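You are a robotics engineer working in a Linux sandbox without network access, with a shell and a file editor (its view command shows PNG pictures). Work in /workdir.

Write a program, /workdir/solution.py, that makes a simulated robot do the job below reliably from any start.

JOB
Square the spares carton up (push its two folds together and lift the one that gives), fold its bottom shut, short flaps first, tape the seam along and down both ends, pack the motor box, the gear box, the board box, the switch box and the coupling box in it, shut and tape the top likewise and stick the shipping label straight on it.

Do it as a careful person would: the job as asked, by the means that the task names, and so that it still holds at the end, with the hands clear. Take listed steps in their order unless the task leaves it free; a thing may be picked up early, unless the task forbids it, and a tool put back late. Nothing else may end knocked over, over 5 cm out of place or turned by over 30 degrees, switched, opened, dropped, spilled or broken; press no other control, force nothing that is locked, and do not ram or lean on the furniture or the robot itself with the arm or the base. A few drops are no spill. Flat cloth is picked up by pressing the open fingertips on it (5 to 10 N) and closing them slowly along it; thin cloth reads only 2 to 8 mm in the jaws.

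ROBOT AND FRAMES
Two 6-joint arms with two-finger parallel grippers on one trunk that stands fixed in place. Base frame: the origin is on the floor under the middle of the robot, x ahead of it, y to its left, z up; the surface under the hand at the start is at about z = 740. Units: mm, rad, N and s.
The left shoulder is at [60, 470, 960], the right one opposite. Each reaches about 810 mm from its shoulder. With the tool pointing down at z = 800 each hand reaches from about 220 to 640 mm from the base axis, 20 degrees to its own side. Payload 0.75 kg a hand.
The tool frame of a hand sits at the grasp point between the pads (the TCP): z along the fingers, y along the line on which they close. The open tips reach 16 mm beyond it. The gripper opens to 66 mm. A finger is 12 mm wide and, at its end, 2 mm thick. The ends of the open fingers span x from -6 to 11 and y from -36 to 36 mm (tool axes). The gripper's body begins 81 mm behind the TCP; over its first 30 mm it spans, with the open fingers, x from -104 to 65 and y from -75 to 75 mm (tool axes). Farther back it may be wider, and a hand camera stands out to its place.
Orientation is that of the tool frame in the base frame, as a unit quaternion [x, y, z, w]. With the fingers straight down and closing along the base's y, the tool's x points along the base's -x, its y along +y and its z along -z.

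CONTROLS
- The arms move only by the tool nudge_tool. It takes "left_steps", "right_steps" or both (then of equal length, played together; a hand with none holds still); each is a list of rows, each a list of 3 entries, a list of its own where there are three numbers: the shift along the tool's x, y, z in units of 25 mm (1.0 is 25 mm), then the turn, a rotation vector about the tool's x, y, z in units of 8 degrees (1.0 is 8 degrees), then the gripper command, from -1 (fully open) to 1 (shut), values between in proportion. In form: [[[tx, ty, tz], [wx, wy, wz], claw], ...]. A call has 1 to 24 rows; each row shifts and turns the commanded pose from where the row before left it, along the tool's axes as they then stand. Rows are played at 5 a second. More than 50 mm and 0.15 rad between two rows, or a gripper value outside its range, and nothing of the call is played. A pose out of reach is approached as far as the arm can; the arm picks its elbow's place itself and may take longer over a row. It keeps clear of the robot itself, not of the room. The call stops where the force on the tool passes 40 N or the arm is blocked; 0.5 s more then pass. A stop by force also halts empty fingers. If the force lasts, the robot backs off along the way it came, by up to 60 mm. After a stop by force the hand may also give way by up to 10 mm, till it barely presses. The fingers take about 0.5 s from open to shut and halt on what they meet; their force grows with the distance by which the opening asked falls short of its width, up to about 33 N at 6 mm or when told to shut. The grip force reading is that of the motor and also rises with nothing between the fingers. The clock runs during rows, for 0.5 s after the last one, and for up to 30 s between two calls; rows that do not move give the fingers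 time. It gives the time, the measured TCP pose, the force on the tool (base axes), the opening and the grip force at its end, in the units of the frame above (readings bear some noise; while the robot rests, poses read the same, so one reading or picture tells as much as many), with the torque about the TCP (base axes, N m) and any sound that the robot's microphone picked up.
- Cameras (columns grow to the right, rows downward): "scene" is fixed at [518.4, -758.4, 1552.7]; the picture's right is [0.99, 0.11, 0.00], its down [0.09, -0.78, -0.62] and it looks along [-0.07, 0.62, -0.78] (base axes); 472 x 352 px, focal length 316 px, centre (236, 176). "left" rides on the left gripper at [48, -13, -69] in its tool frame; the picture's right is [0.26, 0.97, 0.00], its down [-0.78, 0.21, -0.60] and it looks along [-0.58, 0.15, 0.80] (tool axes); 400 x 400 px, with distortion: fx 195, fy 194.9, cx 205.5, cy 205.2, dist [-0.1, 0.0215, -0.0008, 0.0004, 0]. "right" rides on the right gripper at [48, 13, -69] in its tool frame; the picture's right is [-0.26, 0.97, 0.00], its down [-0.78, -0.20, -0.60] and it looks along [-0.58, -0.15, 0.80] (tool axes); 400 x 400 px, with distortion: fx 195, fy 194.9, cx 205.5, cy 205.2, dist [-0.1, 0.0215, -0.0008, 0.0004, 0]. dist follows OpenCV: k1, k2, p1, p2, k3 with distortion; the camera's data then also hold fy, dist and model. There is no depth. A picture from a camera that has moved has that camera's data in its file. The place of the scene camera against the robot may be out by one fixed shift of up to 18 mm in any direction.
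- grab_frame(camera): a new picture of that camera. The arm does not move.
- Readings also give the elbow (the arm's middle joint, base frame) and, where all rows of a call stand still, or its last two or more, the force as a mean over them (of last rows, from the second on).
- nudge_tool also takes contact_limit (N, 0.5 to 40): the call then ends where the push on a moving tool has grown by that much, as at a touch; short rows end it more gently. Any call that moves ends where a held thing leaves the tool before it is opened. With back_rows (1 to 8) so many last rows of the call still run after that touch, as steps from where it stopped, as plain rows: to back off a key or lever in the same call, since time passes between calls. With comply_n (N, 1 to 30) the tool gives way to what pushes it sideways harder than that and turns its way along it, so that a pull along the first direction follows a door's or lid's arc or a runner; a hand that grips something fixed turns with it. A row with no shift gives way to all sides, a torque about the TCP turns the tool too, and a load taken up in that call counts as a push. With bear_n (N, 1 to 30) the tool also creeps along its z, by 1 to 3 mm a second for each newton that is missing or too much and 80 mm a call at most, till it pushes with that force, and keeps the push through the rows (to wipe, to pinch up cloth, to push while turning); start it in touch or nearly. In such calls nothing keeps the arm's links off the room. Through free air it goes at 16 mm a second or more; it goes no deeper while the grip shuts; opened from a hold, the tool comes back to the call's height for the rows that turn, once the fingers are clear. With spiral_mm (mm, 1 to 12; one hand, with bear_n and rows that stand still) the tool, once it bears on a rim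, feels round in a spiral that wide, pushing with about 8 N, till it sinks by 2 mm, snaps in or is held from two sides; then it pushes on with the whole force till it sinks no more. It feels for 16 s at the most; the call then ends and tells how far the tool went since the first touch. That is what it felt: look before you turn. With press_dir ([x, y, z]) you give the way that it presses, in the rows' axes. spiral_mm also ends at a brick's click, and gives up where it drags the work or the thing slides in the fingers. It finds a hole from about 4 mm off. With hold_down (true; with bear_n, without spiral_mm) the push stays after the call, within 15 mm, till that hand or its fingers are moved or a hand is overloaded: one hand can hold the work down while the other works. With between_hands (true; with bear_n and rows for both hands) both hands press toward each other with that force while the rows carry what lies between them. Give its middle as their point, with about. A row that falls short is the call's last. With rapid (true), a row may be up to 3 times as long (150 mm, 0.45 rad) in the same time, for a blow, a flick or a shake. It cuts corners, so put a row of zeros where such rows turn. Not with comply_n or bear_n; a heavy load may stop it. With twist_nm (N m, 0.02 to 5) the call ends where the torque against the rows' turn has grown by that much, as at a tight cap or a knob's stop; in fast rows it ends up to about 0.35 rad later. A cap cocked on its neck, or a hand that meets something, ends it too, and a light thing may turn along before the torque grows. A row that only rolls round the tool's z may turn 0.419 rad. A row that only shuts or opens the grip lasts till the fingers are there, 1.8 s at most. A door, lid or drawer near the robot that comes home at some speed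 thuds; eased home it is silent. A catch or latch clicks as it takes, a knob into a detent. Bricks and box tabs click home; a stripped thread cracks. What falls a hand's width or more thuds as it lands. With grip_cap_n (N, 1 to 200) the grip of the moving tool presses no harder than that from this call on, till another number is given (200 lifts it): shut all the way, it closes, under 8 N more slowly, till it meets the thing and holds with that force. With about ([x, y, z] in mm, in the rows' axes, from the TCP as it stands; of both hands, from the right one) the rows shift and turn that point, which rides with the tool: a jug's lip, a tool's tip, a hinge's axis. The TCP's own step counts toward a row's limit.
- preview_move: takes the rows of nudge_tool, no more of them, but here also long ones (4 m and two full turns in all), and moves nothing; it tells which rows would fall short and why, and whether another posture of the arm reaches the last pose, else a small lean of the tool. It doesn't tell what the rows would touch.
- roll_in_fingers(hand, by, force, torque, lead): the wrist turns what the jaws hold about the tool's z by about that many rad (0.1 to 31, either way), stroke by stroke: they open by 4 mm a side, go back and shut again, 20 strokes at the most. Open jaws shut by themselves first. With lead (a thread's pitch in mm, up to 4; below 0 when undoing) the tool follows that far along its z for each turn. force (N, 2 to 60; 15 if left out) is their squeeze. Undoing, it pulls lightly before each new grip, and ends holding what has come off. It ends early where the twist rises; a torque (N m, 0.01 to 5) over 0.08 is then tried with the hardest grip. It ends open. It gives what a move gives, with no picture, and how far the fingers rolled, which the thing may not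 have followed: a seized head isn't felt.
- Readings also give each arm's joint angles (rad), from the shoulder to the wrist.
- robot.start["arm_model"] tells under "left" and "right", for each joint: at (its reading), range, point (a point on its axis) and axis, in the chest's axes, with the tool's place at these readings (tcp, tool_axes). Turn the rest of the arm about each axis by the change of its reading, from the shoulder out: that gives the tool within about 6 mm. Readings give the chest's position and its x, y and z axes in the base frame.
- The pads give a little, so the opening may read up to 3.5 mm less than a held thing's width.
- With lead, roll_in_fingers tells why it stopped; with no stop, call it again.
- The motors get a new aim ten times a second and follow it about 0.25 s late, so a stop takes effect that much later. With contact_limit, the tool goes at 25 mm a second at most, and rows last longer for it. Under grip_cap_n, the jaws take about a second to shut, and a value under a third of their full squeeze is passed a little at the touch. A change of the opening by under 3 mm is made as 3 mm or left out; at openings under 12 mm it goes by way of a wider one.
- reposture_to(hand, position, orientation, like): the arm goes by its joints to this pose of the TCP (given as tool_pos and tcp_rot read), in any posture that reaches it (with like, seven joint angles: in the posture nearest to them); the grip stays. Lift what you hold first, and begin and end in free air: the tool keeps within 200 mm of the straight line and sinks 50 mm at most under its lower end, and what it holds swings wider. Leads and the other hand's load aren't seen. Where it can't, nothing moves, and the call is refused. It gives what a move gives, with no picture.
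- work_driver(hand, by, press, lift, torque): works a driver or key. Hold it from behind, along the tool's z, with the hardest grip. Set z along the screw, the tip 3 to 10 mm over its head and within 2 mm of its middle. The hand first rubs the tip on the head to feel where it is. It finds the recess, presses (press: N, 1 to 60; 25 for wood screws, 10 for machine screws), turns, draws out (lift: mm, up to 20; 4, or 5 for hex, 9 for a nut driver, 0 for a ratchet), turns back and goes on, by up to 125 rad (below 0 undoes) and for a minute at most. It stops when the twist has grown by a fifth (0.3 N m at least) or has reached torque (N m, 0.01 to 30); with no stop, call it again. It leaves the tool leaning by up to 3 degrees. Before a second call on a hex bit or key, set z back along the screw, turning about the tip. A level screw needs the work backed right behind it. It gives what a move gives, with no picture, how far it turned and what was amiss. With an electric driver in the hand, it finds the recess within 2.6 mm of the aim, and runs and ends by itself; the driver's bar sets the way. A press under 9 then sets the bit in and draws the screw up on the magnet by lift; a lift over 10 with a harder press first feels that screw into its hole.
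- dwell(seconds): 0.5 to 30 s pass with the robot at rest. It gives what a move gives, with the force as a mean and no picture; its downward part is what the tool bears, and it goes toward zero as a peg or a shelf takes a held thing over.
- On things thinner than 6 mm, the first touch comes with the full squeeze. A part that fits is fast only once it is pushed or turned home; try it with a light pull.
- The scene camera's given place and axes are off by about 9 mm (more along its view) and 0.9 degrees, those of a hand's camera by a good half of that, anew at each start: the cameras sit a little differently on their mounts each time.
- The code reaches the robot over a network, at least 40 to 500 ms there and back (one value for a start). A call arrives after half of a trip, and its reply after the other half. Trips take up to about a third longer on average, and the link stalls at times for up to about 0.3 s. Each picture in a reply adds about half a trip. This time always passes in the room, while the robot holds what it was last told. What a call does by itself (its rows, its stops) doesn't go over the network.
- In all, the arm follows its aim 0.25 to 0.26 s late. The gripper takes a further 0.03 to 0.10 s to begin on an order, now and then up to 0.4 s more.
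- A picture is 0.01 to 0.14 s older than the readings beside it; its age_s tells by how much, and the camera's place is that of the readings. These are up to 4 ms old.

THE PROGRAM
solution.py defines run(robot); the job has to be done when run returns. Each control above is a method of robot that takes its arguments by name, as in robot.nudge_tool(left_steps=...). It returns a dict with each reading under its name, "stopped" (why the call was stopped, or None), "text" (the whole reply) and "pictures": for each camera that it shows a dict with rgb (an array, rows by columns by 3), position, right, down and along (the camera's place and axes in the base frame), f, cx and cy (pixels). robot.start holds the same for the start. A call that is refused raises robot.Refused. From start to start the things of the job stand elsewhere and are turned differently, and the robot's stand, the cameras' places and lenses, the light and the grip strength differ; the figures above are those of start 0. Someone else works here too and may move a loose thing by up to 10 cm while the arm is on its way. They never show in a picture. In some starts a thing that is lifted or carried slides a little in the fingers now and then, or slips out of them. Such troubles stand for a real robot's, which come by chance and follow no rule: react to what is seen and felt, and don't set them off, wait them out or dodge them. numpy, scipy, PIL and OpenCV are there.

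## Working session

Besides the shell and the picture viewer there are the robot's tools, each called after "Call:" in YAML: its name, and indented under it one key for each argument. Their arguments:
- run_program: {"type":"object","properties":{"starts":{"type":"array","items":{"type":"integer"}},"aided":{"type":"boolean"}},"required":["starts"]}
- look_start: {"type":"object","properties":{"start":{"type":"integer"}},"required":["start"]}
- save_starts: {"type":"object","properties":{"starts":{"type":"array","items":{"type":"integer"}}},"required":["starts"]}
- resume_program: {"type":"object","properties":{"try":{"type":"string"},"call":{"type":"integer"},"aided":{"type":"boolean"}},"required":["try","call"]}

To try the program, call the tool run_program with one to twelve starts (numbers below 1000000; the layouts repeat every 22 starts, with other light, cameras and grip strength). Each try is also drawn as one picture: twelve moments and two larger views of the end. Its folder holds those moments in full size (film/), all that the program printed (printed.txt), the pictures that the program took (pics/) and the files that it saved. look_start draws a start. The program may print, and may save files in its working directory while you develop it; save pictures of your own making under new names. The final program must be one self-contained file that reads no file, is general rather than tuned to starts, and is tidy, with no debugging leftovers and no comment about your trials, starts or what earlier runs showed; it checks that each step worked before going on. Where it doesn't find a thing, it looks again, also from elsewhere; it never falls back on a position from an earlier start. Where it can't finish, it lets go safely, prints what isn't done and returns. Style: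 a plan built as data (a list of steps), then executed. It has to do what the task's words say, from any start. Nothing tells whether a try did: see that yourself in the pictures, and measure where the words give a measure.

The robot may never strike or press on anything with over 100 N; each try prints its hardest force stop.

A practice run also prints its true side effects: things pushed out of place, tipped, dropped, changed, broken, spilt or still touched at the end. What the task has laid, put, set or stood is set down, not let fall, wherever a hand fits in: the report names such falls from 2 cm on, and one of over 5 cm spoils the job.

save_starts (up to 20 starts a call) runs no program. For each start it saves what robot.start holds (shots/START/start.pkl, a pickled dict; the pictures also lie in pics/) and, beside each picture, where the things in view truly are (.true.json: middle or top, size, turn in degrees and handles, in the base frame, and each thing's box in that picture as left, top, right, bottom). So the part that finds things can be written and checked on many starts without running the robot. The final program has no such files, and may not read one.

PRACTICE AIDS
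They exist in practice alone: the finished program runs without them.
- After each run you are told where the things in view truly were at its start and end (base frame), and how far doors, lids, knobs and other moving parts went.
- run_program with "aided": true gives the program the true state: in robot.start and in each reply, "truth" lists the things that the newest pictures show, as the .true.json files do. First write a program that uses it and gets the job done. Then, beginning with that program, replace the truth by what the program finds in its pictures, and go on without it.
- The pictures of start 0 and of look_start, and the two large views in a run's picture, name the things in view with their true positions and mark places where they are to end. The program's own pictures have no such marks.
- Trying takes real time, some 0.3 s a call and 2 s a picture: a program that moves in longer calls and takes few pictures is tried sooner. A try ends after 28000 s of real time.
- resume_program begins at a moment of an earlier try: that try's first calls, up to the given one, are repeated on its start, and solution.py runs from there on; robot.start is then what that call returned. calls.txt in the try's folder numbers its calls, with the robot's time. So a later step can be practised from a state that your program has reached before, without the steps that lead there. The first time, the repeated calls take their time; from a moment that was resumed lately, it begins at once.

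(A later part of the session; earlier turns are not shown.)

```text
truly, parts that move: spares carton left bottom flap turns from 90 (shut) to 0 (open) degrees: 0 at the start, -5.1 to 107.6 on the way, 89.7 at the end; spares carton front bottom flap turns from 90 (shut) to 0 (open) degrees: 0 at the start, -8.6 to 90.3 on the way, 90 at the end; spares carton left wall turns from 90 (shut) to 0 (open) degrees: 2 at the start, 2 to 129.6 on the way, 88.9 at the end; spares carton back bottom flap turns from 90 (shut) to 0 (open) degrees: 0 at the start, -13.9 to 90.3 on the way, 90 at the end; spares carton back wall turns from 90 (shut) to 0 (open) degrees: 178 at the start, 50.4 to 178 on the way, 91.1 at the end; spares carton left top flap turns from 90 (shut) to 0 (open) degrees: 0 at the start, -1.2 to 96.3 on the way, 88.2 at the end; spares carton front top flap turns from 90 (shut) to 0 (open) degrees: 0 at the start, -8.1 to 90.3 on the way, 52.3 at the end; spares carton back top flap turns from 90 (shut) to 0 (open) degrees: 0 at the start, -7.7 to 62.2 on the way, 34.4 at the end
trouble in "clear the boxes off the work place": the motor box has been moved
trouble in "clear the boxes off the work place": the switch box was not where it had been
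trouble in "fold the top shut": stopped in row 21 (right hand): the force on the tool passed its limit at 40 N (the readings are from after the stop);
not done: fold the top shut; take the tape gun; tape the top; put the tape gun back; check the tape on the top; lay the label on; press the label down

start 26: the program ran to its end; ended at 1393 s after 735 calls; force stops 0; side effects: none; picture: runs/109_start26/film.png
truly, at the start (base frame, mm): spares carton middle [423.0, -209.0, 742.0], turned -82.0 degrees; motor box middle [366.0, 66.0, 763.0], turned -66.0 degrees; spares carton inside top [379.0, -215.0, 828.0], turned -82.0 degrees; gear box middle [658.0, -118.0, 756.0], turned -44.0 degrees; board box middle [392.0, 218.0, 751.0], turned -75.0 degrees; switch box middle [505.0, 132.0, 753.0], turned 95.0 degrees; coupling box middle [521.0, -26.0, 755.0], turned -32.0 degrees; shipping label middle [674.0, 164.0, 815.0], turned -112.0 degrees; spares carton left bottom flap middle [329.0, -186.0, 749.0], turned to 0.0 degrees (shut 90.0, open 0.0); spares carton front bottom flap middle [330.0, -222.0, 742.0], turned to 0.0 degrees (shut 90.0, open 0.0); spares carton left wall middle [419.0, -174.0, 749.0], turned to 2.0 degrees (shut 90.0, open 0.0); spares carton back bottom flap middle [353.0, -390.0, 752.0], turned to 0.0 degrees (shut 90.0, open 0.0); spares carton back wall middle [446.0, -377.0, 752.0], turned to 178.0 degrees (shut 90.0, open 0.0); spares carton left top flap middle [508.0, -162.0, 749.0], turned to 0.0 degrees (shut 90.0, open 0.0); spares carton front top flap middle [516.0, -197.0, 742.0], turned to 0.0 degrees (shut 90.0, open 0.0); spares carton right bottom flap middle [361.0, -424.0, 745.0], turned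 to -0.0 degrees (shut 90.0, open 0.0)
truly, at the end (base frame, mm): spares carton middle [518.0, -156.0, 792.0], turned -56.0 degrees; shipping label middle [408.0, -227.0, 845.0], turned -145.0 degrees
truly, parts that move: spares carton left bottom flap turns from 90 (shut) to 0 (open) degrees: 0 at the start, -2.1 to 99.5 on the way, 89.7 at the end; spares carton front bottom flap turns from 90 (shut) to 0 (open) degrees: 0 at the start, -7.5 to 90.3 on the way, 90 at the end; spares carton left wall turns from 90 (shut) to 0 (open) degrees: 2 at the start, 2 to 130.5 on the way, 88.1 at the end; spares carton back bottom flap turns from 90 (shut) to 0 (open) degrees: 0 at the start, -8.3 to 90.3 on the way, 90 at the end; spares carton back wall turns from 90 (shut) to 0 (open) degrees: 178 at the start, 49.5 to 178 on the way, 91.9 at the end; spares carton left top flap turns from 90 (shut) to 0 (open) degrees: 0 at the start, -0.5 to 95.7 on the way, 89.9 at the end; spares carton front top flap turns from 90 (shut) to 0 (open) degrees: 0 at the start, -8.2 to 90.3 on the way, 90 at the end; spares carton right bottom flap turns from 90 (shut) to 0 (open) degrees: -0 at the start, -0.4 to 114.8 on the way, 89.8 at the end
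trouble in "clear the boxes off the work place": the fingers did not get round the gear box
done

start 30: the program ran to its end; ended at 138 s after 68 calls; force stops 0; side effects: none; picture: runs/109_start30/film.png
truly, at the start (base frame, mm): spares carton middle [490.0, -175.0, 742.0], turned -90.0 degrees; motor box middle [395.0, 42.0, 763.0], turned -91.0 degrees; spares carton inside top [445.0, -175.0, 828.0], turned -90.0 degrees; gear box middle [403.0, 156.0, 756.0], turned 93.0 degrees; board box middle [524.0, 37.0, 751.0], turned -29.0 degrees; switch box middle [547.0, 206.0, 753.0], turned -90.0 degrees; coupling box middle [425.0, 240.0, 755.0], turned 100.0 degrees; shipping label middle [645.0, 125.0, 815.0], turned -90.0 degrees; spares carton left bottom flap middle [400.0, -140.0, 749.0], turned to 0.0 degrees (shut 90.0, open 0.0); spares carton front bottom flap middle [396.0, -175.0, 742.0], turned to 0.0 degrees (shut 90.0, open 0.0); spares carton left wall middle [490.0, -140.0, 749.0], turned to 2.0 degrees (shut 90.0, open 0.0); spares carton back bottom flap middle [396.0, -345.0, 752.0], turned to 0.0 degrees (shut 90.0, open 0.0); spares carton back wall middle [490.0, -345.0, 752.0], turned to 178.0 degrees (shut 90.0, open 0.0); spares carton left top flap middle [580.0, -140.0, 749.0], turned to 0.0 degrees (shut 90.0, open 0.0); spares carton front top flap middle [584.0, -175.0, 742.0], turned to 0.0 degrees (shut 90.0, open 0.0)
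truly, at the end (base frame, mm): spares carton middle [490.0, -175.0, 742.0], turned -90.0 degrees; motor box middle [395.0, 42.0, 763.0], turned -91.0 degrees; spares carton inside top [445.0, -175.0, 828.0], turned -90.0 degrees; gear box middle [403.0, 156.0, 756.0], turned 93.0 degrees; board box middle [524.0, 37.0, 751.0], turned -29.0 degrees; switch box middle [547.0, 206.0, 753.0], turned -90.0 degrees; coupling box middle [425.0, 240.0, 755.0], turned 100.0 degrees; shipping label middle [645.0, 125.0, 815.0], turned -90.0 degrees; spares carton back bottom flap middle [396.0, -345.0, 752.0], turned to 0.0 degrees (shut 90.0, open 0.0); spares carton back wall middle [490.0, -345.0, 752.0], turned to 178.0 degrees (shut 90.0, open 0.0); red tape gun middle [524.0, -596.0, 769.0], turned 10.0 degrees; spares carton back top flap middle [584.0, -345.0, 752.0], turned to 0.0 degrees (shut 90.0, open 0.0)
truly, parts that move: spares carton left bottom flap turns from 90 (shut) to 0 (open) degrees: 0 at the start, 0 to 0 on the way, 0 at the end; spares carton front bottom flap turns from 90 (shut) to 0 (open) degrees: 0 at the start, 0 to 0 on the way, 0 at the end; spares carton left wall turns from 90 (shut) to 0 (open) degrees: 2 at the start, 2 to 2 on the way, 2 at the end; spares carton back bottom flap turns from 90 (shut) to 0 (open) degrees: 0 at the start, 0 to 0 on the way, 0 at the end; spares carton back wall turns from 90 (shut) to 0 (open) degrees: 178 at the start, 178 to 178 on the way, 178 at the end; spares carton left top flap turns from 90 (shut) to 0 (open) degrees: 0 at the start, 0 to 0 on the way, 0 at the end; spares carton front top flap turns from 90 (shut) to 0 (open) degrees: 0 at the start, 0 to 0 on the way, 0 at the end; spares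 carton back top flap turns from 90 (shut) to 0 (open) degrees: 0 at the start, 0 to 0 on the way, 0 at the end
trouble in "calibrate the arms and cameras": the carton was moved meanwhile
trouble in "calibrate the arms and cameras": the left camera cannot get near the carton
trouble in "calibrate the arms and cameras": no flat carton in view
not done: calibrate the arms and cameras; find the things on the table; clear the boxes off the work place; choose a site for the open tube; square the carton a

start 32: the program ran to its end; ended at 1200 s after 586 calls; force stops 1, the hardest at 47 N; side effects: none; picture: runs/109_start32/film.png
truly, at the start (base frame, mm): spares carton middle [441.0, -346.0, 742.0], turned -88.0 degrees; motor box middle [339.0, -98.0, 763.0], turned -179.0 degrees; spares carton inside top [396.0, -348.0, 828.0], turned -88.0 degrees; gear box middle [313.0, 3.0, 756.0], turned -173.0 degrees; board box middle [432.0, 84.0, 751.0], turned -177.0 degrees; switch box middle [493.0, -148.0, 753.0], turned 160.0 degrees; coupling box middle [488.0, -22.0, 755.0], turned 150.0 degrees; shipping label middle [652.0, -105.0, 815.0], turned -96.0 degrees; spares carton back bottom flap middle [353.0, -519.0, 752.0], turned to 0.0 degrees (shut 90.0, open 0.0); spares carton front bottom flap middle [347.0, -350.0, 742.0], turned to 0.0 degrees (shut 90.0, open 0.0); spares carton left bottom flap middle [350.0, -314.0, 749.0], turned to 0.0 degrees (shut 90.0, open 0.0); spares carton right bottom flap middle [358.0, -554.0, 745.0], turned to -0.0 degrees (shut 90.0, open 0.0); spares carton back wall middle [447.0, -516.0, 752.0], turned to 178.0 degrees (shut 90.0, open 0.0); spares carton left wall middle [439.0, -311.0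, 749.0], turned to 2.0 degrees (shut 90.0, open 0.0); spares carton right wall middle [448.0, -551.0, 745.0], turned to 2.0 degrees (shut 90.0, open 0.0); spares carton back top flap middle [541.0, -513.0, 752.0], turned to 0.0 degrees (shut 90.0, open 0.0)
truly, at the end (base frame, mm): spares carton middle [493.0, -163.0, 792.0], turned -53.0 degrees; gear box middle [397.0, -180.0, 809.0], turned 128.0 degrees; shipping label middle [652.0, -105.0, 815.0], turned -96.0 degrees; spares carton back top flap middle [375.0, -258.0, 880.0], turned to 31.2 degrees (shut 90.0, open 0.0); spares carton right top flap middle [471.0, -281.0, 840.0], turned to 88.3 degrees (shut 90.0, open 0.0); spares carton back wall middle [357.0, -271.0, 792.0], turned to 92.0 degrees (shut 90.0, open 0.0); spares carton front top flap middle [466.0, -183.0, 870.0], turned to 51.2 degrees (shut 90.0, open 0.0); spares carton right wall middle [498.0, -315.0, 792.0], turned to 88.0 degrees (shut 90.0, open 0.0); spares carton left top flap middle [379.0, -153.0, 840.0], turned to 88.8 degrees (shut 90.0, open 0.0); spares carton back bottom flap middle [392.0, -245.0, 742.0], turned to 90.0 degrees (shut 90.0, open 0.0)
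truly, parts that move: spares carton back bottom flap turns from 90 (shut) to 0 (open) degrees: 0 at the start, -8 to 90.3 on the way, 90 at the end; spares carton front bottom flap turns from 90 (shut) to 0 (open) degrees: 0 at the start, -7.5 to 90.3 on the way, 90 at the end; spares carton left bottom flap turns from 90 (shut) to 0 (open) degrees: 0 at the start, -4.1 to 99.7 on the way, 89.7 at the end; spares carton right bottom flap turns from 90 (shut) to 0 (open) degrees: -0 at the start, -1.1 to 118.4 on the way, 89.7 at the end; spares carton back wall turns from 90 (shut) to 0 (open) degrees: 178 at the start, 48.8 to 178 on the way, 92 at the end; spares carton left wall turns from 90 (shut) to 0 (open) degrees: 2 at the start, 2 to 131.2 on the way, 88 at the end; spares carton right wall turns from 90 (shut) to 0 (open) degrees: 2 at the start, 2 to 131.2 on the way, 88 at the end; spares carton back top flap turns from 90 (shut) to 0 (open) degrees: 0 at the start, -6.7 to 61.6 on the way, 31.2 at the end
trouble in "clear the boxes off the work place": the fingers did not get round the coupling box
trouble in "pack the board box": the board box has been moved
trouble in "fold the top shut": stopped in row 21 (right hand): the force on the tool passed its limit at 47 N (the readings are from after the stop);
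not done: fold the top shut; take the tape gun; tape the top; put the tape gun back; check the tape on the top; lay the label on; press the label down

start 34: the program ran to its end; ended at 178 s after 97 calls; force stops 0; side effects: none; picture: runs/109_start34/film.png
truly, at the start (base frame, mm): motor box middle [422.0, 10.0, 763.0], turned 102.0 degrees; spares carton inside top [437.0, -392.0, 828.0], turned -70.0 degrees; gear box middle [318.0, -182.0, 756.0], turned 165.0 degrees; board box middle [559.0, -172.0, 751.0], turned -40.0 degrees; switch box middle [353.0, 148.0, 753.0], turned -114.0 degrees; coupling box middle [430.0, -146.0, 755.0], turned -5.0 degrees; shipping label middle [542.0, -45.0, 815.0], turned -78.0 degrees; spares carton left bottom flap middle [382.0, -375.0, 749.0], turned to 0.0 degrees (shut 90.0, open 0.0); spares carton front bottom flap middle [391.0, -409.0, 742.0], turned to 0.0 degrees (shut 90.0, open 0.0); spares carton left wall middle [467.0, -343.0, 749.0], turned to 2.0 degrees (shut 90.0, open 0.0); spares carton back bottom flap middle [450.0, -568.0, 752.0], turned to 0.0 degrees (shut 90.0, open 0.0); spares carton left top flap middle [551.0, -312.0, 749.0], turned to 0.0 degrees (shut 90.0, open 0.0); spares carton back wall middle [538.0, -536.0, 752.0], turned to 178.0 degrees (shut 90.0, open 0.0); spares carton front top flap middle [567.0, -344.0, 742.0], turned to 0.0 degrees (shut 90.0, open 0.0); spares carton back top flap middle [626.0, -503.0, 752.0], turned to 0.0 degrees (shut 90.0, open 0.0)
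truly, at the end (base frame, mm): motor box middle [422.0, 10.0, 763.0], turned 102.0 degrees; spares carton inside top [437.0, -392.0, 828.0], turned -70.0 degrees; gear box middle [318.0, -182.0, 756.0], turned 165.0 degrees; board box middle [559.0, -172.0, 751.0], turned -40.0 degrees; switch box middle [353.0, 148.0, 753.0], turned -114.0 degrees; coupling box middle [430.0, -146.0, 755.0], turned -5.0 degrees; shipping label middle [542.0, -45.0, 815.0], turned -78.0 degrees; spares carton left bottom flap middle [382.0, -375.0, 749.0], turned to 0.0 degrees (shut 90.0, open 0.0); spares carton front bottom flap middle [391.0, -409.0, 742.0], turned to 0.0 degrees (shut 90.0, open 0.0); spares carton left wall middle [467.0, -343.0, 749.0], turned to 2.0 degrees (shut 90.0, open 0.0); spares carton back bottom flap middle [450.0, -568.0, 752.0], turned to 0.0 degrees (shut 90.0, open 0.0); spares carton back wall middle [538.0, -536.0, 752.0], turned to 178.0 degrees (shut 90.0, open 0.0); spares carton left top flap middle [551.0, -312.0, 749.0], turned to 0.0 degrees (shut 90.0, open 0.0); spares carton front top flap middle [567.0, -344.0, 742.0], turned to 0.0 degrees (shut 90.0, open 0.0); spares carton back top flap middle [626.0, -503.0, 752.0], turned to 0.0 degrees (shut 90.0, open 0.0)
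truly, parts that move: spares carton left bottom flap turns from 90 (shut) to 0 (open) degrees: 0 at the start, 0 to 0 on the way, 0 at the end; spares carton front bottom flap turns from 90 (shut) to 0 (open) degrees: 0 at the start, 0 to 0 on the way, 0 at the end; spares carton left wall turns from 90 (shut) to 0 (open) degrees: 2 at the start, 2 to 2 on the way, 2 at the end; spares carton back bottom flap turns from 90 (shut) to 0 (open) degrees: 0 at the start, 0 to 0 on the way, 0 at the end; spares carton left top flap turns from 90 (shut) to 0 (open) degrees: 0 at the start, 0 to 0 on the way, 0 at the end; spares carton back wall turns from 90 (shut) to 0 (open) degrees: 178 at the start, 178 to 178 on the way, 178 at the end; spares carton front top flap turns from 90 (shut) to 0 (open) degrees: 0 at the start, 0 to 0 on the way, 0 at the end; spares carton back top flap turns from 90 (shut) to 0 (open) degrees: 0 at the start, 0 to 0 on the way, 0 at the end
trouble in "find the things on the table": not found: board box
trouble in "find the things on the table": not found: board box
trouble in "find the things on the table": not found: board box
not done: find the things on the table; clear the boxes off the work place; choose a site for the open tube; square the carton and stand it up; spread the long

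start 38: the program ran to its end; ended at 715 s after 406 calls; force stops 0; side effects: none; picture: runs/109_start38/film.png
truly, at the start (base frame, mm): motor box middle [425.0, 81.0, 763.0], turned 68.0 degrees; spares carton inside top [458.0, -168.0, 828.0], turned -89.0 degrees; gear box middle [441.0, 279.0, 756.0], turned -73.0 degrees; board box middle [565.0, 140.0, 751.0], turned -166.0 degrees; switch box middle [673.0, -172.0, 753.0], turned 74.0 degrees; coupling box middle [540.0, 42.0, 755.0], turned -25.0 degrees; shipping label middle [696.0, 148.0, 815.0], turned -91.0 degrees; spares carton left bottom flap middle [413.0, -134.0, 749.0], turned to 0.0 degrees (shut 90.0, open 0.0); spares carton front bottom flap middle [409.0, -169.0, 742.0], turned to 0.0 degrees (shut 90.0, open 0.0); spares carton left wall middle [502.0, -133.0, 749.0], turned to 2.0 degrees (shut 90.0, open 0.0); spares carton back bottom flap middle [412.0, -339.0, 752.0], turned to 0.0 degrees (shut 90.0, open 0.0); spares carton back wall middle [506.0, -338.0, 752.0], turned to 178.0 degrees (shut 90.0, open 0.0); spares carton left top flap middle [592.0, -131.0, 749.0], turned to 0.0 degrees (shut 90.0, open 0.0); spares carton front top flap middle [597.0, -166.0, 742.0], turned to 0.0 degrees (shut 90.0, open 0.0); spares carton back top flap middle [599.0, -336.0, 752.0], turned to 0.0 degrees (shut 90.0, open 0.0)
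truly, at the end (base frame, mm): spares carton middle [349.0, -190.0, 876.0], turned -71.0 degrees; motor box middle [413.0, -702.0, 763.0], turned 147.0 degrees; spares carton inside top [431.0, -162.0, 921.0], turned -71.0 degrees; gear box middle [508.0, -779.0, 756.0], turned -34.0 degrees; board box middle [537.0, -689.0, 751.0], turned -24.0 degrees; switch box middle [641.0, -655.0, 753.0], turned -18.0 degrees; coupling box middle [401.0, -810.0, 755.0], turned 136.0 degrees; shipping label middle [696.0, 148.0, 815.0], turned -91.0 degrees; spares carton right wall middle [472.0, -280.0, 876.0], turned to 87.8 degrees (shut 90.0, open 0.0); spares carton right bottom flap middle [459.0, -239.0, 924.0], turned to 88.9 degrees (shut 90.0, open 0.0); spares carton front bottom flap middle [369.0, -183.0, 965.0], turned to 28.2 degrees (shut 90.0, open 0.0); red tape gun middle [574.0, -546.0, 769.0], turned 10.0 degrees; spares carton right top flap middle [471.0, -280.0, 786.0], turned to -0.0 degrees (shut 90.0, open 0.0); spares carton back bottom flap middle [484.0, -150.0, 954.0], turned to 50.8 degrees (shut 90.0, open 0.0)
truly, parts that move: spares carton left bottom flap turns from 90 (shut) to 0 (open) degrees: 0 at the start, -1.4 to 107.4 on the way, 88.4 at the end; spares carton front bottom flap turns from 90 (shut) to 0 (open) degrees: 0 at the start, -8.3 to 57.6 on the way, 28.2 at the end; spares carton left wall turns from 90 (shut) to 0 (open) degrees: 2 at the start, 2 to 129.3 on the way, 87.8 at the end; spares carton back bottom flap turns from 90 (shut) to 0 (open) degrees: 0 at the start, -8.8 to 90.7 on the way, 50.8 at the end; spares carton back wall turns from 90 (shut) to 0 (open) degrees: 178 at the start, 50.7 to 178 on the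 way, 92.2 at the end; spares carton left top flap turns from 90 (shut) to 0 (open) degrees: 0 at the start, -1 to 0 on the way, -0.8 at the end; spares carton front top flap turns from 90 (shut) to 0 (open) degrees: 0 at the start, -11.4 to 5 on the way, -0.5 at the end; spares carton back top flap turns from 90 (shut) to 0 (open) degrees: 0 at the start, -2.6 to 17.2 on the way, 17.1 at the end
trouble in "clear the boxes off the work place": the fingers did not get round the switch box
trouble in "square the carton and stand it up": the flat carton does not slide to where it can be squared
trouble in "square the carton and stand it up": the flat carton does not slide to where it can be squared
trouble in "square the carton and stand it up": the flat carton does not slide to where it can be squared
trouble in "fold the bottom shut": the carton does not show where or as it should be
not done: fold the bottom shut; take the tape gun; tape the bottom; put the tape gun back; check the tape on the bottom; choose a site for packing; turn the car

start 40: the program ran to its end; ended at 1423 s after 755 calls; force stops 0; side effects: none; picture: runs/109_start40/film.png
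truly, at the start (base frame, mm): motor box middle [359.0, -68.0, 763.0], turned 150.0 degrees; spares carton inside top [403.0, -274.0, 828.0], turned -82.0 degrees; gear box middle [386.0, 90.0, 756.0], turned 23.0 degrees; board box middle [590.0, -50.0, 751.0], turned 86.0 degrees; switch box middle [661.0, -188.0, 753.0], turned 53.0 degrees; coupling box middle [491.0, 114.0, 755.0], turned 95.0 degrees; shipping label middle [596.0, 127.0, 815.0], turned -90.0 degrees; spares carton left bottom flap middle [353.0, -245.0, 749.0], turned to 0.0 degrees (shut 90.0, open 0.0); spares carton front bottom flap middle [354.0, -281.0, 742.0], turned to 0.0 degrees (shut 90.0, open 0.0); spares carton left wall middle [442.0, -233.0, 749.0], turned to 2.0 degrees (shut 90.0, open 0.0); spares carton back bottom flap middle [378.0, -449.0, 752.0], turned to 0.0 degrees (shut 90.0, open 0.0); spares carton back wall middle [471.0, -436.0, 752.0], turned to 178.0 degrees (shut 90.0, open 0.0); spares carton left top flap middle [532.0, -221.0, 749.0], turned to 0.0 degrees (shut 90.0, open 0.0); spares carton front top flap middle [540.0, -255.0, 742.0], turned to 0.0 degrees (shut 90.0, open 0.0); spares carton back top flap middle [564.0, -423.0, 752.0], turned to 0.0 degrees (shut 90.0, open 0.0)
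truly, at the end (base frame, mm): spares carton middle [521.0, -149.0, 792.0], turned -55.0 degrees; shipping label middle [417.0, -222.0, 845.0], turned -145.0 degrees; spares carton back top flap middle [418.0, -229.0, 843.0], turned to 90.2 degrees (shut 90.0, open 0.0); spares carton right top flap middle [496.0, -267.0, 839.0], turned to 89.9 degrees (shut 90.0, open 0.0); spares carton back wall middle [383.0, -254.0, 792.0], turned to 92.2 degrees (shut 90.0, open 0.0); spares carton right wall middle [522.0, -301.0, 792.0], turned to 87.8 degrees (shut 90.0, open 0.0); spares carton front top flap middle [486.0, -174.0, 843.0], turned to 90.0 degrees (shut 90.0, open 0.0); spares carton left top flap middle [408.0, -136.0, 839.0], turned to 89.9 degrees (shut 90.0, open 0.0)
truly, parts that move: spares carton left bottom flap turns from 90 (shut) to 0 (open) degrees: 0 at the start, -2.2 to 97.9 on the way, 89.7 at the end; spares carton front bottom flap turns from 90 (shut) to 0 (open) degrees: 0 at the start, -7.7 to 90.3 on the way, 90 at the end; spares carton left wall turns from 90 (shut) to 0 (open) degrees: 2 at the start, 2 to 129.9 on the way, 87.8 at the end; spares carton back bottom flap turns from 90 (shut) to 0 (open) degrees: 0 at the start, -8.6 to 90.7 on the way, 90 at the end; spares carton back wall turns from 90 (shut) to 0 (open) degrees: 178 at the start, 50.1 to 178 on the way, 92.2 at the end; spares carton left top flap turns from 90 (shut) to 0 (open) degrees: 0 at the start, -1.1 to 95.8 on the way, 89.9 at the end; spares carton front top flap turns from 90 (shut) to 0 (open) degrees: 0 at the start, -7.9 to 90.3 on the way, 90 at the end; spares carton back top flap turns from 90 (shut) to 0 (open) degrees: 0 at the start, -7.6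 to 90.3 on the way, 90.2 at the end
trouble in "clear the boxes off the work place": the coupling box was not where it had been
trouble in "take the tape gun": the gun sat badly in the fingers
trouble in "pack the motor box": stopped in row 5 (right hand): the held thing left the tool; the commanded pose is now the measured one
trouble in "pack the gear box": the gear box has been moved
done

start 41: the program ran to its end; ended at 1240 s after 725 calls; force stops 0; side effects: none; picture: runs/109_start41/film.png
truly, at the start (base frame, mm): spares carton middle [345.0, -236.0, 742.0], turned -78.0 degrees; motor box middle [358.0, -41.0, 763.0], turned -172.0 degrees; spares carton inside top [301.0, -246.0, 828.0], turned -78.0 degrees; gear box middle [357.0, 41.0, 756.0], turned 163.0 degrees; board box middle [602.0, -54.0, 751.0], turned -10.0 degrees; switch box middle [373.0, 163.0, 753.0], turned 165.0 degrees; coupling box middle [475.0, 55.0, 755.0], turned 8.0 degrees; shipping label middle [590.0, 90.0, 815.0], turned -74.0 degrees; spares carton back wall middle [380.0, -403.0, 752.0], turned to 178.0 degrees (shut 90.0, open 0.0); spares carton back top flap middle [472.0, -383.0, 752.0], turned to 0.0 degrees (shut 90.0, open 0.0); spares carton front top flap middle [437.0, -217.0, 742.0], turned to 0.0 degrees (shut 90.0, open 0.0); spares carton left wall middle [338.0, -202.0, 749.0], turned to 2.0 degrees (shut 90.0, open 0.0); spares carton left top flap middle [426.0, -183.0, 749.0], turned to 0.0 degrees (shut 90.0, open 0.0); spares carton back bottom flap middle [289.0, -422.0, 752.0], turned to 0.0 degrees (shut 90.0, open 0.0); spares carton front bottom flap middle [253.0, -256.0, 742.0], turned to 0.0 degrees (shut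 90.0, open 0.0); spares carton left bottom flap middle [250.0, -221.0, 749.0], turned to 0.0 degrees (shut 90.0, open 0.0)
truly, at the end (base frame, mm): spares carton middle [523.0, -156.0, 792.0], turned -56.0 degrees; shipping label middle [417.0, -227.0, 845.0], turned -145.0 degrees; red tape gun middle [472.0, -643.0, 769.0], turned 14.0 degrees
truly, parts that move: spares carton back wall turns from 90 (shut) to 0 (open) degrees: 178 at the start, 50.5 to 178 on the way, 91.9 at the end; spares carton back top flap turns from 90 (shut) to 0 (open) degrees: 0 at the start, -7.4 to 90.3 on the way, 90.1 at the end; spares carton front top flap turns from 90 (shut) to 0 (open) degrees: 0 at the start, -8 to 90.3 on the way, 90 at the end; spares carton left wall turns from 90 (shut) to 0 (open) degrees: 2 at the start, 2 to 129.5 on the way, 88.1 at the end; spares carton left top flap turns from 90 (shut) to 0 (open) degrees: 0 at the start, -1.4 to 96.1 on the way, 89.8 at the end; spares carton back bottom flap turns from 90 (shut) to 0 (open) degrees: 0 at the start, -8.8 to 90.3 on the way, 90 at the end; spares carton front bottom flap turns from 90 (shut) to 0 (open) degrees: 0 at the start, -7.7 to 90.3 on the way, 90 at the end; spares carton left bottom flap turns from 90 (shut) to 0 (open) degrees: 0 at the start, -1.3 to 107.1 on the way, 89.7 at the end
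trouble in "clear the boxes off the work place": the switch box has been moved
done

start 44: the program ran to its end; ended at 1170 s after 603 calls; force stops 0; side effects: none; picture: runs/109_start44/film.png
truly, at the start (base frame, mm): spares carton middle [420.0, -255.0, 742.0], turned -71.0 degrees; motor box middle [376.0, -40.0, 763.0], turned -94.0 degrees; spares carton inside top [378.0, -270.0, 828.0], turned -71.0 degrees; gear box middle [441.0, 101.0, 756.0], turned 21.0 degrees; board box middle [501.0, -26.0, 751.0], turned -78.0 degrees; switch box middle [379.0, 195.0, 753.0], turned 48.0 degrees; coupling box middle [593.0, -157.0, 755.0], turned 106.0 degrees; shipping label middle [557.0, 162.0, 815.0], turned -75.0 degrees; spares carton back wall middle [476.0, -415.0, 752.0], turned to 178.0 degrees (shut 90.0, open 0.0); spares carton left wall middle [408.0, -222.0, 749.0], turned to 2.0 degrees (shut 90.0, open 0.0); spares carton back bottom flap middle [387.0, -446.0, 752.0], turned to 0.0 degrees (shut 90.0, open 0.0); spares carton front bottom flap middle [331.0, -286.0, 742.0], turned to 0.0 degrees (shut 90.0, open 0.0); spares carton left bottom flap middle [323.0, -251.0, 749.0], turned to 0.0 degrees (shut 90.0, open 0.0); label feeder middle [582.0, 169.0, 777.0], turned -75.0 degrees; spares carton back top flap middle [565.0, -384.0, 752.0], turned to 0.0 degrees (shut 90.0, open 0.0); spares carton front top flap middle [508.0, -224.0, 742.0], turned to 0.0 degrees (shut 90.0, open 0.0)
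truly, at the end (base frame, mm): spares carton middle [361.0, -238.0, 876.0], turned -54.0 degrees; motor box middle [370.0, -810.0, 763.0], turned 132.0 degrees; spares carton inside top [431.0, -187.0, 921.0], turned -54.0 degrees; gear box middle [372.0, -932.0, 756.0], turned -55.0 degrees; board box middle [491.0, -786.0, 751.0], turned -127.0 degrees; switch box middle [458.0, -885.0, 753.0], turned -47.0 degrees; coupling box middle [599.0, -751.0, 755.0], turned -27.0 degrees; shipping label middle [557.0, 162.0, 815.0], turned -75.0 degrees; spares carton right bottom flap middle [480.0, -252.0, 923.0], turned to 90.0 degrees (shut 90.0, open 0.0); spares carton front bottom flap middle [396.0, -212.0, 927.0], turned to 89.9 degrees (shut 90.0, open 0.0); spares carton right wall middle [504.0, -288.0, 876.0], turned to 87.7 degrees (shut 90.0, open 0.0); spares carton back bottom flap middle [470.0, -167.0, 927.0], turned to 90.2 degrees (shut 90.0, open 0.0); spares carton left bottom flap middle [386.0, -127.0, 923.0], turned to 90.0 degrees (shut 90.0, open 0.0); spares carton right top flap middle [504.0, -288.0, 787.0], turned to -0.0 degrees (shut 90.0, open 0.0); spares carton front top flap middle [361.0, -237.0, 783.0], turned to 0.7 degrees (shut 90.0, open 0.0); spares carton back wall middle [505.0, -141.0, 876.0], turned to 92.3 degrees (shut 90.0, open 0.0)
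truly, parts that move: spares carton back wall turns from 90 (shut) to 0 (open) degrees: 178 at the start, 50.9 to 178 on the way, 92.3 at the end; spares carton left wall turns from 90 (shut) to 0 (open) degrees: 2 at the start, 2 to 129.1 on the way, 87.7 at the end; spares carton back bottom flap turns from 90 (shut) to 0 (open) degrees: 0 at the start, -8.5 to 90.7 on the way, 90.2 at the end; spares carton front bottom flap turns from 90 (shut) to 0 (open) degrees: 0 at the start, -7.4 to 90.3 on the way, 89.9 at the end; spares carton left bottom flap turns from 90 (shut) to 0 (open) degrees: 0 at the start, -2.3 to 95.4 on the way, 90 at the end; spares carton back top flap turns from 90 (shut) to 0 (open) degrees: 0 at the start, -0.2 to 4.7 on the way, 2 at the end; spares carton front top flap turns from 90 (shut) to 0 (open) degrees: 0 at the start, -4 to 2 on the way, 0.7 at the end; spares carton left top flap turns from 90 (shut) to 0 (open) degrees: 0 at the start, 0 to 0 on the way, 0 at the end
trouble in "check the tape on the bottom": a second strip of tape was needed
trouble in "check the tape on the bottom": a second strip of tape was needed
trouble in "check the tape on the bottom": a second strip of tape was needed
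not done: check the tape on the bottom; choose a site for packing; turn the carton over; spread the long flaps; pack the motor box; pack the gear box; pack the
```

```bash
cd /workdir; for s in 32 33; do echo == $s; awk '/== fold the top shut/{n++} n>=3' runs/109_start$s/log.txt | grep -v "^MARK\|cpu" | sed 's/backB 90; //; s/frontB 90; //; s/leftB 90; //; s/rightB 90; //' | cut -c1-230 | head -22; done; echo == 38; awk '/== fold the bottom shut/{n++} n>=3' runs/109_start38/log.txt | grep -v "^MARK\|cpu" | cut -c1-230 | head -30
```

```text
== 32
== fold the top shut () call 563 t1151
#565 STOP ['fold_back_flap:2255'] stopped in row 24 (left hand): the held thing left the tool; the commanded pose  [-1.   4.2  3.2]
#566 t1164 fold_back_flap:2255 | l lag(-5,-2,0) r1 g11.8 F(0,0,-7) est(3,-4,-7) rd18
    snap 567:  [495, -183, 792] y-57.0 t90; backT -6; backW 92; frontT 90; leftT 90; leftW 88; rightT 99; rightW 88
#568 t1168 fold_back_flap:2255 | l lag(-6,-3,1) r1 g0.0 F(0,0,-13) est(4,-5,-14) rd19
    snap 569:  [495, -183, 792] y-57.0 t90; backT -6; backW 92; frontT 90; leftT 90; leftW 88; rightT 98; rightW 88
#570 t1170 fold_back_flap:2258 | r lag(0,-1,-2) r0 g0.0 F(0,0,0) est(0,0,2) rd6
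    snap 571:  [495, -183, 792] y-58.0 t90; backT -6; frontT 90; leftT 90; leftW 88; rightT 90; rightW 88
#572 t1172 fold_back_flap:2259 | r lag(0,0,-1) r0 g0.0 F(0,0,0) est(0,0,1) rd5
    snap 573:  [495, -183, 792] y-58.0 t90; backT -6; backW 92; frontT 90; leftT 90; leftW 88; rightT 90
  #574 see [ 421.3 -232.5  121.7   90. ] -> [ 418.8 -232.2  122.6   90. ] front [ 345.5 -279.1  791.5] | truth  [495, -183, 792] y-58.0 t90; backT -6; backW 92; frontT 90; leftT 90; leftW 88; rightT 90
    snap 575:  [495, -183, 792] y-58.0 t90; backT -6; backW 92; frontT 90; leftT 90; leftW 88; rightT 90
== fold the top shut () call 575 t1172
#578 t1180 fold_front_flap:2273 | r lag(-1,1,-1) r0 g0.0 F(0,0,0) est(-2,-3,2) rd4
#579 STOP ['fold_front_flap:2274'] stopped in row 21 (right hand): the force on the tool passed its limit at 47 N ( [-4.9  9.2  1. ] [-3.9 -2.4  3.6]
PRINT trouble in "fold the top shut": stopped in row 21 (right hand): the force on the tool passed its limit at 47 N (the readings are from after the stop); the commanded pose is now the measured one
#580 t1187 retreat:2222 | l lag(6,3,-3) r1 g0.0 F(0,0,0) est(-1,0,1) rd15
#583 t1195 retreat:2222 | r lag(1,2,-2) r0 g0.0 F(0,0,0) est(-2,-3,5) rd5
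    snap 586:  [493, -163, 792] y-53.0 t90; backT 31; backW 92; frontT 51; leftT 89; rightT 88; rightW 88
PRINT not done: fold the top shut; take the tape gun; tape the top; put the tape gun back; check the tape on the top; lay the label on; press the label down
== 33
== fold the top shut () call 554 t1027
#555 t1034 fold_back_flap:2255 | l lag(9,3,3) r0 g27.5 F(-7,-4,-10) est(-12,2,-8) rd18
    snap 556:  [516, -163, 792] y-59.0 t90; backT -7; frontT 68; leftT 96; leftW 89; rightT 99; rightW 89
#557 t1039 fold_back_flap:2255 | l lag(2,3,2) r0 g11.5 F(0,0,-7) est(3,-6,-9) rd17
    snap 558:  [513, -162, 792] y-58.0 t90; backT -7; frontT 90; leftT 90; leftW 89; rightT 99; rightW 89
#559 t1042 fold_back_flap:2255 | l lag(-3,1,3) r1 g0.0 F(0,0,-13) est(5,-8,-17) rd21
    snap 560:  [513, -162, 792] y-58.0 t90; backT -7; frontT 90; leftT 90; leftW 89; rightT 99; rightW 89
#561 t1044 fold_back_flap:2258 | r lag(1,1,-1) r0 g0.0 F(0,0,0) est(0,0,1) rd5
    snap 562:  [513, -162, 792] y-58.0 t90; backT -7; frontT 90; leftT 90; leftW 89; rightT 90; rightW 89
#563 t1046 fold_back_flap:2259 | r lag(0,1,-1) r0 g0.0 F(0,0,0) est(0,-1,1) rd5
    snap 564:  [513, -162, 792] y-58.0 t90; backT -7; backW 91; frontT 90; leftT 90; leftW 89; rightT 90
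  #565 see [ 445.6 -208.4  122.    90. ] -> [ 446.6 -209.1  122.8   90. ] front [ 373.5 -256.2  791.5] | truth  [513, -162, 792] y-58.0 t90; backT -7; backW 91; frontT 90; leftT 90; leftW 89; rightT 90
    snap 566:  [513, -162, 792] y-58.0 t90; backT -7; backW 91; frontT 90; leftT 90; leftW 89; rightT 90
== fold the top shut () call 566 t1046
#568 t1052 fold_front_flap:2273 | r lag(0,0,-1) r0 g0.0 F(0,0,0) est(-1,-1,2) rd5
#569 STOP ['fold_front_flap:2274'] stopped in row 21 (right hand): the force on the tool passed its limit at 40 N ( [ 1.7 -2.   0.9] [-1.6 -1.   0.2]
PRINT trouble in "fold the top shut": stopped in row 21 (right hand): the force on the tool passed its limit at 40 N (the readings are from after the stop); the commanded pose is now the measured one
#570 t1060 retreat:2222 | l lag(1,1,-3) r0 g0.0 F(0,0,0) est(-1,2,1) rd18
#573 t1067 retreat:2222 | r lag(-1,1,-2) r0 g0.0 F(0,0,0) est(-1,-1,1) rd6
    snap 576:  [513, -161, 792] y-57.0 t90
PRINT not done: fold the top shut; take the tape gun; tape the top; put the tape gun back; check the tape on the top; lay the label on; press the label down
== 38
== fold the bottom shut () call 375 t663
#376 t664 let_go:2216 | r lag(1,-1,-3) r0 g65.6 F(0,0,0) est(-1,0,0) rd5
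    snap 377:  [397, -236, 876] y-53.0 t90; backB -7; backW 93; frontB -6; leftB 66; leftW 87; rightB 79; rightW 87
#379 t670 fold_back_flap:2254 | r lag(3,0,6) r2 g36.9 F(0,0,-6) est(-1,0,-10) rd19
    snap 380:  [404, -231, 876] y-53.0 t90; backB -7; backW 93; frontB -6; frontT -3; leftB 67; leftW 87; rightB 82; rightW 87
#382 STOP ['fold_back_flap:2255'] stopped in row 24 (left hand): the held thing left the tool; the commanded pose  [-1.6  3.4  2.7]
#383 t683 fold_back_flap:2255 | l lag(-7,-3,0) r1 g11.9 F(0,0,-7) est(3,-3,-7) rd18
    snap 384:  [395, -240, 876] y-50.0 t90; backB 91; backW 92; frontB -6; leftB 94; leftW 88; rightB 107; rightW 88
#385 t686 fold_back_flap:2255 | l lag(-2,1,-2) r1 g0.0 F(0,0,-13) est(3,-4,-14) rd25
    snap 386:  [396, -240, 876] y-50.0 t90; backB 90; backW 92; frontB -6; frontT 4; leftB 90; leftW 88; rightB 107; rightW 88
#387 t689 fold_back_flap:2261 | r lag(-1,0,-2) r0 g60.2 F(0,0,0) est(1,0,1) rd9
    snap 388:  [397, -239, 876] y-50.0 t90; backB 90; backW 92; frontB -6; frontT 4; leftB 90; leftW 88; rightB 90; rightW 88
  #389 see [ 476.7 -194.1  127.6   90. ] -> [ 470.8 -187.3  130.1   90. ] front [ 404.2 -243.3  877.5] | truth  [397, -239, 876] y-50.0 t90; backB 90; backW 92; frontB -6; frontT 4; leftB 90; leftW 88; rightB 90; rightW 88
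    snap 390:  [397, -239, 876] y-50.0 t90; backB 90; backW 92; frontB -6; frontT 4; leftB 90; leftW 88; rightB 90; rightW 88
== fold the bottom shut () call 390 t689
#393 t694 fold_front_flap:2273 | r lag(1,0,1) r0 g0.0 F(0,0,0) est(1,1,0) rd4
#394 t700 fold_front_flap:2274 | l lag(-13,-3,-8) r2 g0.0 F(0,0,-13) est(5,-4,-13) rd19 | r lag(9,4,23) r4 g0.0 F(0,0,-11) est(-1,0,-21) rd33
#395 t702 fold_front_flap:2277 | r lag(0,0,1) r0 g0.0 F(0,0,0) est(1,1,0) rd5
  #401 see FAILED guess [ 470.8 -187.3  130.1   90. ] | truth  [418, -221, 875] y-49.0 t91; backB 90; backW 92; frontB 28; frontT -10; leftB 91; leftW 88; rightB 90; rightW 88
PRINT trouble in "fold the bottom shut": the carton does not show where or as it should be
#402 t708 retreat:2222 | l lag(-1,-1,-10) r1 g0.0 F(0,0,0) est(-1,3,3) rd17
    snap 406:  [349, -190, 876] y-71.0 t90; backB 51; frontB 28; rightB 89; rightW 88
PRINT not done: fold the bottom shut; take the tape gun; tape the bottom; put the tape gun back; check the tape on the bottom; choose a site for packing; turn the carton over; spread the long flaps; pack the motor box; pack the ge
```

```bash
cd /workdir; echo == 31; awk '/== fold the bottom shut/{n++} n>=4' runs/109_start31/log.txt | grep -v "^MARK\|cpu" | cut -c1-200 | head -24; grep site runs/109_start31/log.txt | tail -1; echo == 44; grep -E "RIPS|TAPEPIC|==.*tape|PRINT" runs/109_start44/log.txt | cut -c1-200; echo == 30; cat runs/109_start30/log.txt | cut -c1-200 | head -20; echo == 34;  cat runs/109_start34/log.txt | cut -c1-200 | head; grep -h TAPEPIC runs/10[89]*/log.txt | cut -c1-120
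```

```text
== 31
== fold the bottom shut () call 290 t509
#292 t514 fold_front_flap:2273 | r lag(-1,-4,2) r0 g0.0 F(0,0,0) est(3,6,-6) rd6
#293 t519 fold_front_flap:2274 | l lag(-5,0,1) r1 g0.0 F(0,0,-13) est(4,-5,-14) rd20 | r lag(8,-8,5) r1 g0.0 F(0,0,-11) est(0,5,-16) rd22
#294 t520 fold_front_flap:2283 | r lag(8,-8,4) r1 g0.0 F(0,0,-5) est(0,5,-10) rd12
#295 t522 fold_front_flap:2284 | l lag(0,1,-1) r1 g60.1 F(0,0,-15) est(3,-5,-15) rd26
#296 t524 fold_front_flap:2285 | r lag(0,-4,2) r0 g0.0 F(0,0,0) est(3,4,-4) rd6
#297 t525 fold_front_flap:2286 | r lag(-1,-4,1) r0 g0.0 F(0,0,0) est(1,3,-5) rd5
  #298 see [ 437.5 -178.   129.8   90. ] -> [ 429.5 -175.7  126.2   90. ] front [ 359.3 -227.1  877.5] | truth  [353, -223, 876] y-53.0 t90; backB 90; backT 4; backW 91; frontB 90; leftB 90; leftW 89;
    snap 299:  [353, -223, 876] y-53.0 t90; backB 90; backT 4; backW 91; frontB 90; leftB 90; leftW 89; rightB 90; rightW 89
== take the tape gun () call 299 t525
#302 t533 take_gun:2405 | r lag(-2,-4,-2) r0 g54.5 F(0,0,0) est(8,0,-5) rd8
#303 t534 settle:1196 take_gun:2406 | r lag(2,-1,0) r0 g54.5 F(0,0,0) est(11,-1,-7) rd6
#304 t535 settle:1196 take_gun:2406 | r lag(2,-1,2) r1 g54.5 F(0,0,0) est(3,1,-3) rd10
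#305 t536 settle:1196 take_gun:2406 | r lag(-1,0,-1) r0 g54.5 F(0,0,0) est(6,0,-4) rd2
#306 t537 grip:1184 take_gun:2407 | r lag(-1,0,-2) r0 g21.8 F(0,0,0) est(9,0,-6) rd4
#307 t539 take_gun:2411 | r lag(0,1,-1) r0 g21.9 F(0,0,3) est(8,0,1) rd13
#308 t541 take_gun:2413 | r lag(1,3,0) r1 g21.8 F(0,0,0) est(11,0,-2) rd13
    snap 310:  [353, -223, 876] y-53.0 t90; backB 90; backT 4; backW 91; frontB 90; leftB 90; leftW 89; rightB 90; rightW 89
== tape the bottom () call 310 t541
PRINT trouble in "tape the bottom": out of the right arm's reach
#311 t545 retreat:2222 | l lag(2,0,-1) r0 g60.1 F(0,0,0) est(-1,2,1) rd13
   RIPS 0 aside 0.0 grip [-53.6  -1.8  -4.1  52.2  -0.7]
    snap 313:  [352, -222, 876] y-53.0 t90; backB 53; backT 2; backW 91; frontB 53; leftB 88; rightB 88; rightW 89
#314 t551 give_up:2941 | r lag(0,3,-1) r1 g21.8 F(0,0,0) est(13,0,-1) rd11
PRINT not done: tape the bottom; put the tape gun back; check the tape on the bottom; choose a site for packing; turn the carton over; spread the long flaps; pack the motor box; pack the gear box; pack the board box; pack the switch box; pack the coupling box; fold the top shut; take the tape gun; tape the top; check the tape on the top; lay the label on; press the label down
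== 44
== take the tape gun () call 277 t531
== tape the bottom () call 287 t548
   RIPS 2 aside 0.0 grip [-47.    0.1  -7.9  52.1  -0.7]
== tape the bottom () call 299 t571
   RIPS 12 aside 0.0 grip [-50.9  -0.3  -6.6  51.   -1.3]
== tape the bottom () call 331 t624
   RIPS 2 aside 0.0 grip [-55.   -3.4  -2.8  49.3  -0.7]
== put the tape gun back () call 344 t648
== check the tape on the bottom () call 356 t675
   TAPEPIC 365 ... --- --- --- --- +++ | ... --- --- --+ +++ +++ | +++ +++ +++ +.+ .++ ... |
PRINT trouble in "check the tape on the bottom": a second strip of tape was needed
   TAPEPIC 452 ... --- --- --- --- +++ | ... --- --- --+ +++ +++ | +++ +++ +++ +.+ .++ ... |
PRINT trouble in "check the tape on the bottom": a second strip of tape was needed
   TAPEPIC 532 ... --- --- --- --- +++ | ... --- --- --+ +++ +++ | +++ +++ +++ +.+ +++ ... |
PRINT trouble in "check the tape on the bottom": a second strip of tape was needed
PRINT not done: check the tape on the bottom; choose a site for packing; turn the carton over; spread the long flaps; pack the motor box; pack the gear box; pack the board box; pack the switch box; pa
== 30
START 30
== calibrate the arms and cameras () call 0 t0
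PRINT trouble in "calibrate the arms and cameras": the carton was moved meanwhile
PRINT trouble in "calibrate the arms and cameras": the left camera cannot get near the carton
PRINT trouble in "calibrate the arms and cameras": no flat carton in view
   cpu 4 site None
MARK 67
    snap 68:  [490, -175, 742] y-90.0 t0; backW 178
PRINT not done: calibrate the arms and cameras; find the things on the table; clear the boxes off the work place; choose a site for the open tube; square the carton and stand it up; spread the long fl
== 34
START 34
== calibrate the arms and cameras () call 0 t0
   cpu 3 site None
MARK 32
    snap 33:  [479, -376, 742] y-70.0 t0; backW 178; leftW 2
== find the things on the table () call 33 t57
PRINT trouble in "find the things on the table": not found: board box
PRINT trouble in "find the things on the table": not found: board box
PRINT trouble in "find the things on the table": not found: board box
   cpu 8 site None
   TAPEPIC 386 ... +++ +++ +++ +++ +++ | ... +++ +++ +++ +++ +++ | +++ +++ +++ +++ +++ ... |
   TAPEPIC 697 ... +++ +++ +++ +++ +++ | ... +++ +++ +++ +++ +++ | +-- +++ +++ +++ +++ ... |
   TAPEPIC 791 ... +++ +++ +++ +++ +++ | ... +++ +++ +++ +++ +++ | +++ +++ +++ +++ +++ ... |
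   TAPEPIC 413 +++ +++ +++ +++ +++ ... | ... --- --- --+ +++ +++ | +++ +++ +++ +++ +++ ... |
   TAPEPIC 716 +++ +++ +++ +++ +++ ... | ... --- --- -++ +++ +++ | +++ +++ +++ +++ +++ ... |
   TAPEPIC 388 +++ +++ +++ +++ +++ ... | ... --- -++ +++ +++ +++ | +++ +++ +++ +++ +++ ... |
   TAPEPIC 360 +++ +++ +++ +++ +++ ... | ... +++ +++ +++ +++ +++ | +++ +++ +++ +++ +++ ... |
   TAPEPIC 367 +-+ +++ +++ +++ +++ ... | ... +++ +++ +++ +++ +++ | +++ +++ +++ +++ +++ ... |
   TAPEPIC 675 +++ +++ +++ +++ +++ ... | ... +++ +++ +++ +++ +++ | +++ +++ +++ +++ +++ ... |
   TAPEPIC 341 +++ +++ +++ +++ +++ ... | ... +++ +++ +++ +++ +++ | +++ +++ +++ +.+ +++ ... |
   TAPEPIC 643 +++ +++ +++ +++ +++ ... | ... +++ +++ +++ +++ +++ | +++ +++ +++ +++ +++ ... |
   TAPEPIC 389 ... +++ +++ +++ +++ +++ | ... +++ +++ +++ +++ +++ | +++ +++ +++ +++ +++ ... |
   TAPEPIC 689 ... +++ +++ +++ +++ +++ | ... +++ +++ +++ +++ +++ | +++ +++ +++ +++ +++ ... |
   TAPEPIC 417 +++ +++ +.. ... ... ... | ... +++ +++ +++ +++ +++ | +++ +++ +++ +++ +++ ... |
   TAPEPIC 718 +++ +++ +++ +++ +++ ... | ... +++ +++ +++ +++ +++ | +++ +++ +++ +++ +++ ... |
   TAPEPIC 367 +++ +++ +++ +++ +++ ... | ... --- --- --- -++ +++ | +++ +++ +++ +++ +++ ... |
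   TAPEPIC 665 +++ +++ +++ +++ +++ ... | ... --- --- --+ +++ +++ | +++ +++ +++ +++ +++ ... |
   TAPEPIC 392 ... +++ +++ +++ +++ +++ | ... +++ +++ +++ +++ +++ | +++ +++ +++ +++ +++ ... |
   TAPEPIC 699 ... +++ +++ +++ +++ +++ | ... +++ +++ +++ +++ +++ | +++ +++ +++ +++ +++ ... |
   TAPEPIC 396 +++ +++ +++ +++ +++ ... | ... --- --- --+ -++ +++ | +++ +++ +++ +++ +++ ... |
   TAPEPIC 691 +++ +++ +++ +++ +++ ... | ... --- -++ +++ +++ +++ | +++ +++ +++ +++ +++ ... |
   TAPEPIC 374 ... +++ +++ +++ +++ ... | ... +++ +++ +++ +++ +++ | +++ +++ +++ +++ +++ ... |
   TAPEPIC 667 +++ +++ +++ +++ +++ ... | ... +++ +++ +++ +++ +++ | +++ +++ +++ +++ +++ ... |
   TAPEPIC 375 +++ +++ +++ +++ +++ ... | ... +++ +++ +++ +++ +++ | +++ +++ +++ ++. .++ ... |
   TAPEPIC 367 +++ +++ +++ +++ +++ ... | ... +++ +++ +++ +++ +++ | +++ +++ +++ +++ +++ ... |
   TAPEPIC 392 ... +++ +++ +++ +++ +++ | ... --- --- -++ +++ +++ | +++ +++ +++ +++ +++ ... |
   TAPEPIC 711 ... +++ +++ +++ +++ +++ | ... --- --- --+ +++ +++ | +++ +++ +++ +++ +++ ... |
   TAPEPIC 385 +++ +++ +++ +++ +++ ... | ... +++ +++ +++ +++ +++ | +++ +++ +++ +++ +++ ... |
   TAPEPIC 677 +++ +++ +++ +++ +++ ... | ... +++ +++ +++ +++ +++ | +++ +++ +++ +++ +++ ... |
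   TAPEPIC 365 ... --- --- --- --- +++ | ... --- --- --+ +++ +++ | +++ +++ +++ +.+ .++ ... |
   TAPEPIC 452 ... --- --- --- --- +++ | ... --- --- --+ +++ +++ | +++ +++ +++ +.+ .++ ... |
   TAPEPIC 532 ... --- --- --- --- +++ | ... --- --- --+ +++ +++ | +++ +++ +++ +.+ +++ ... |
```

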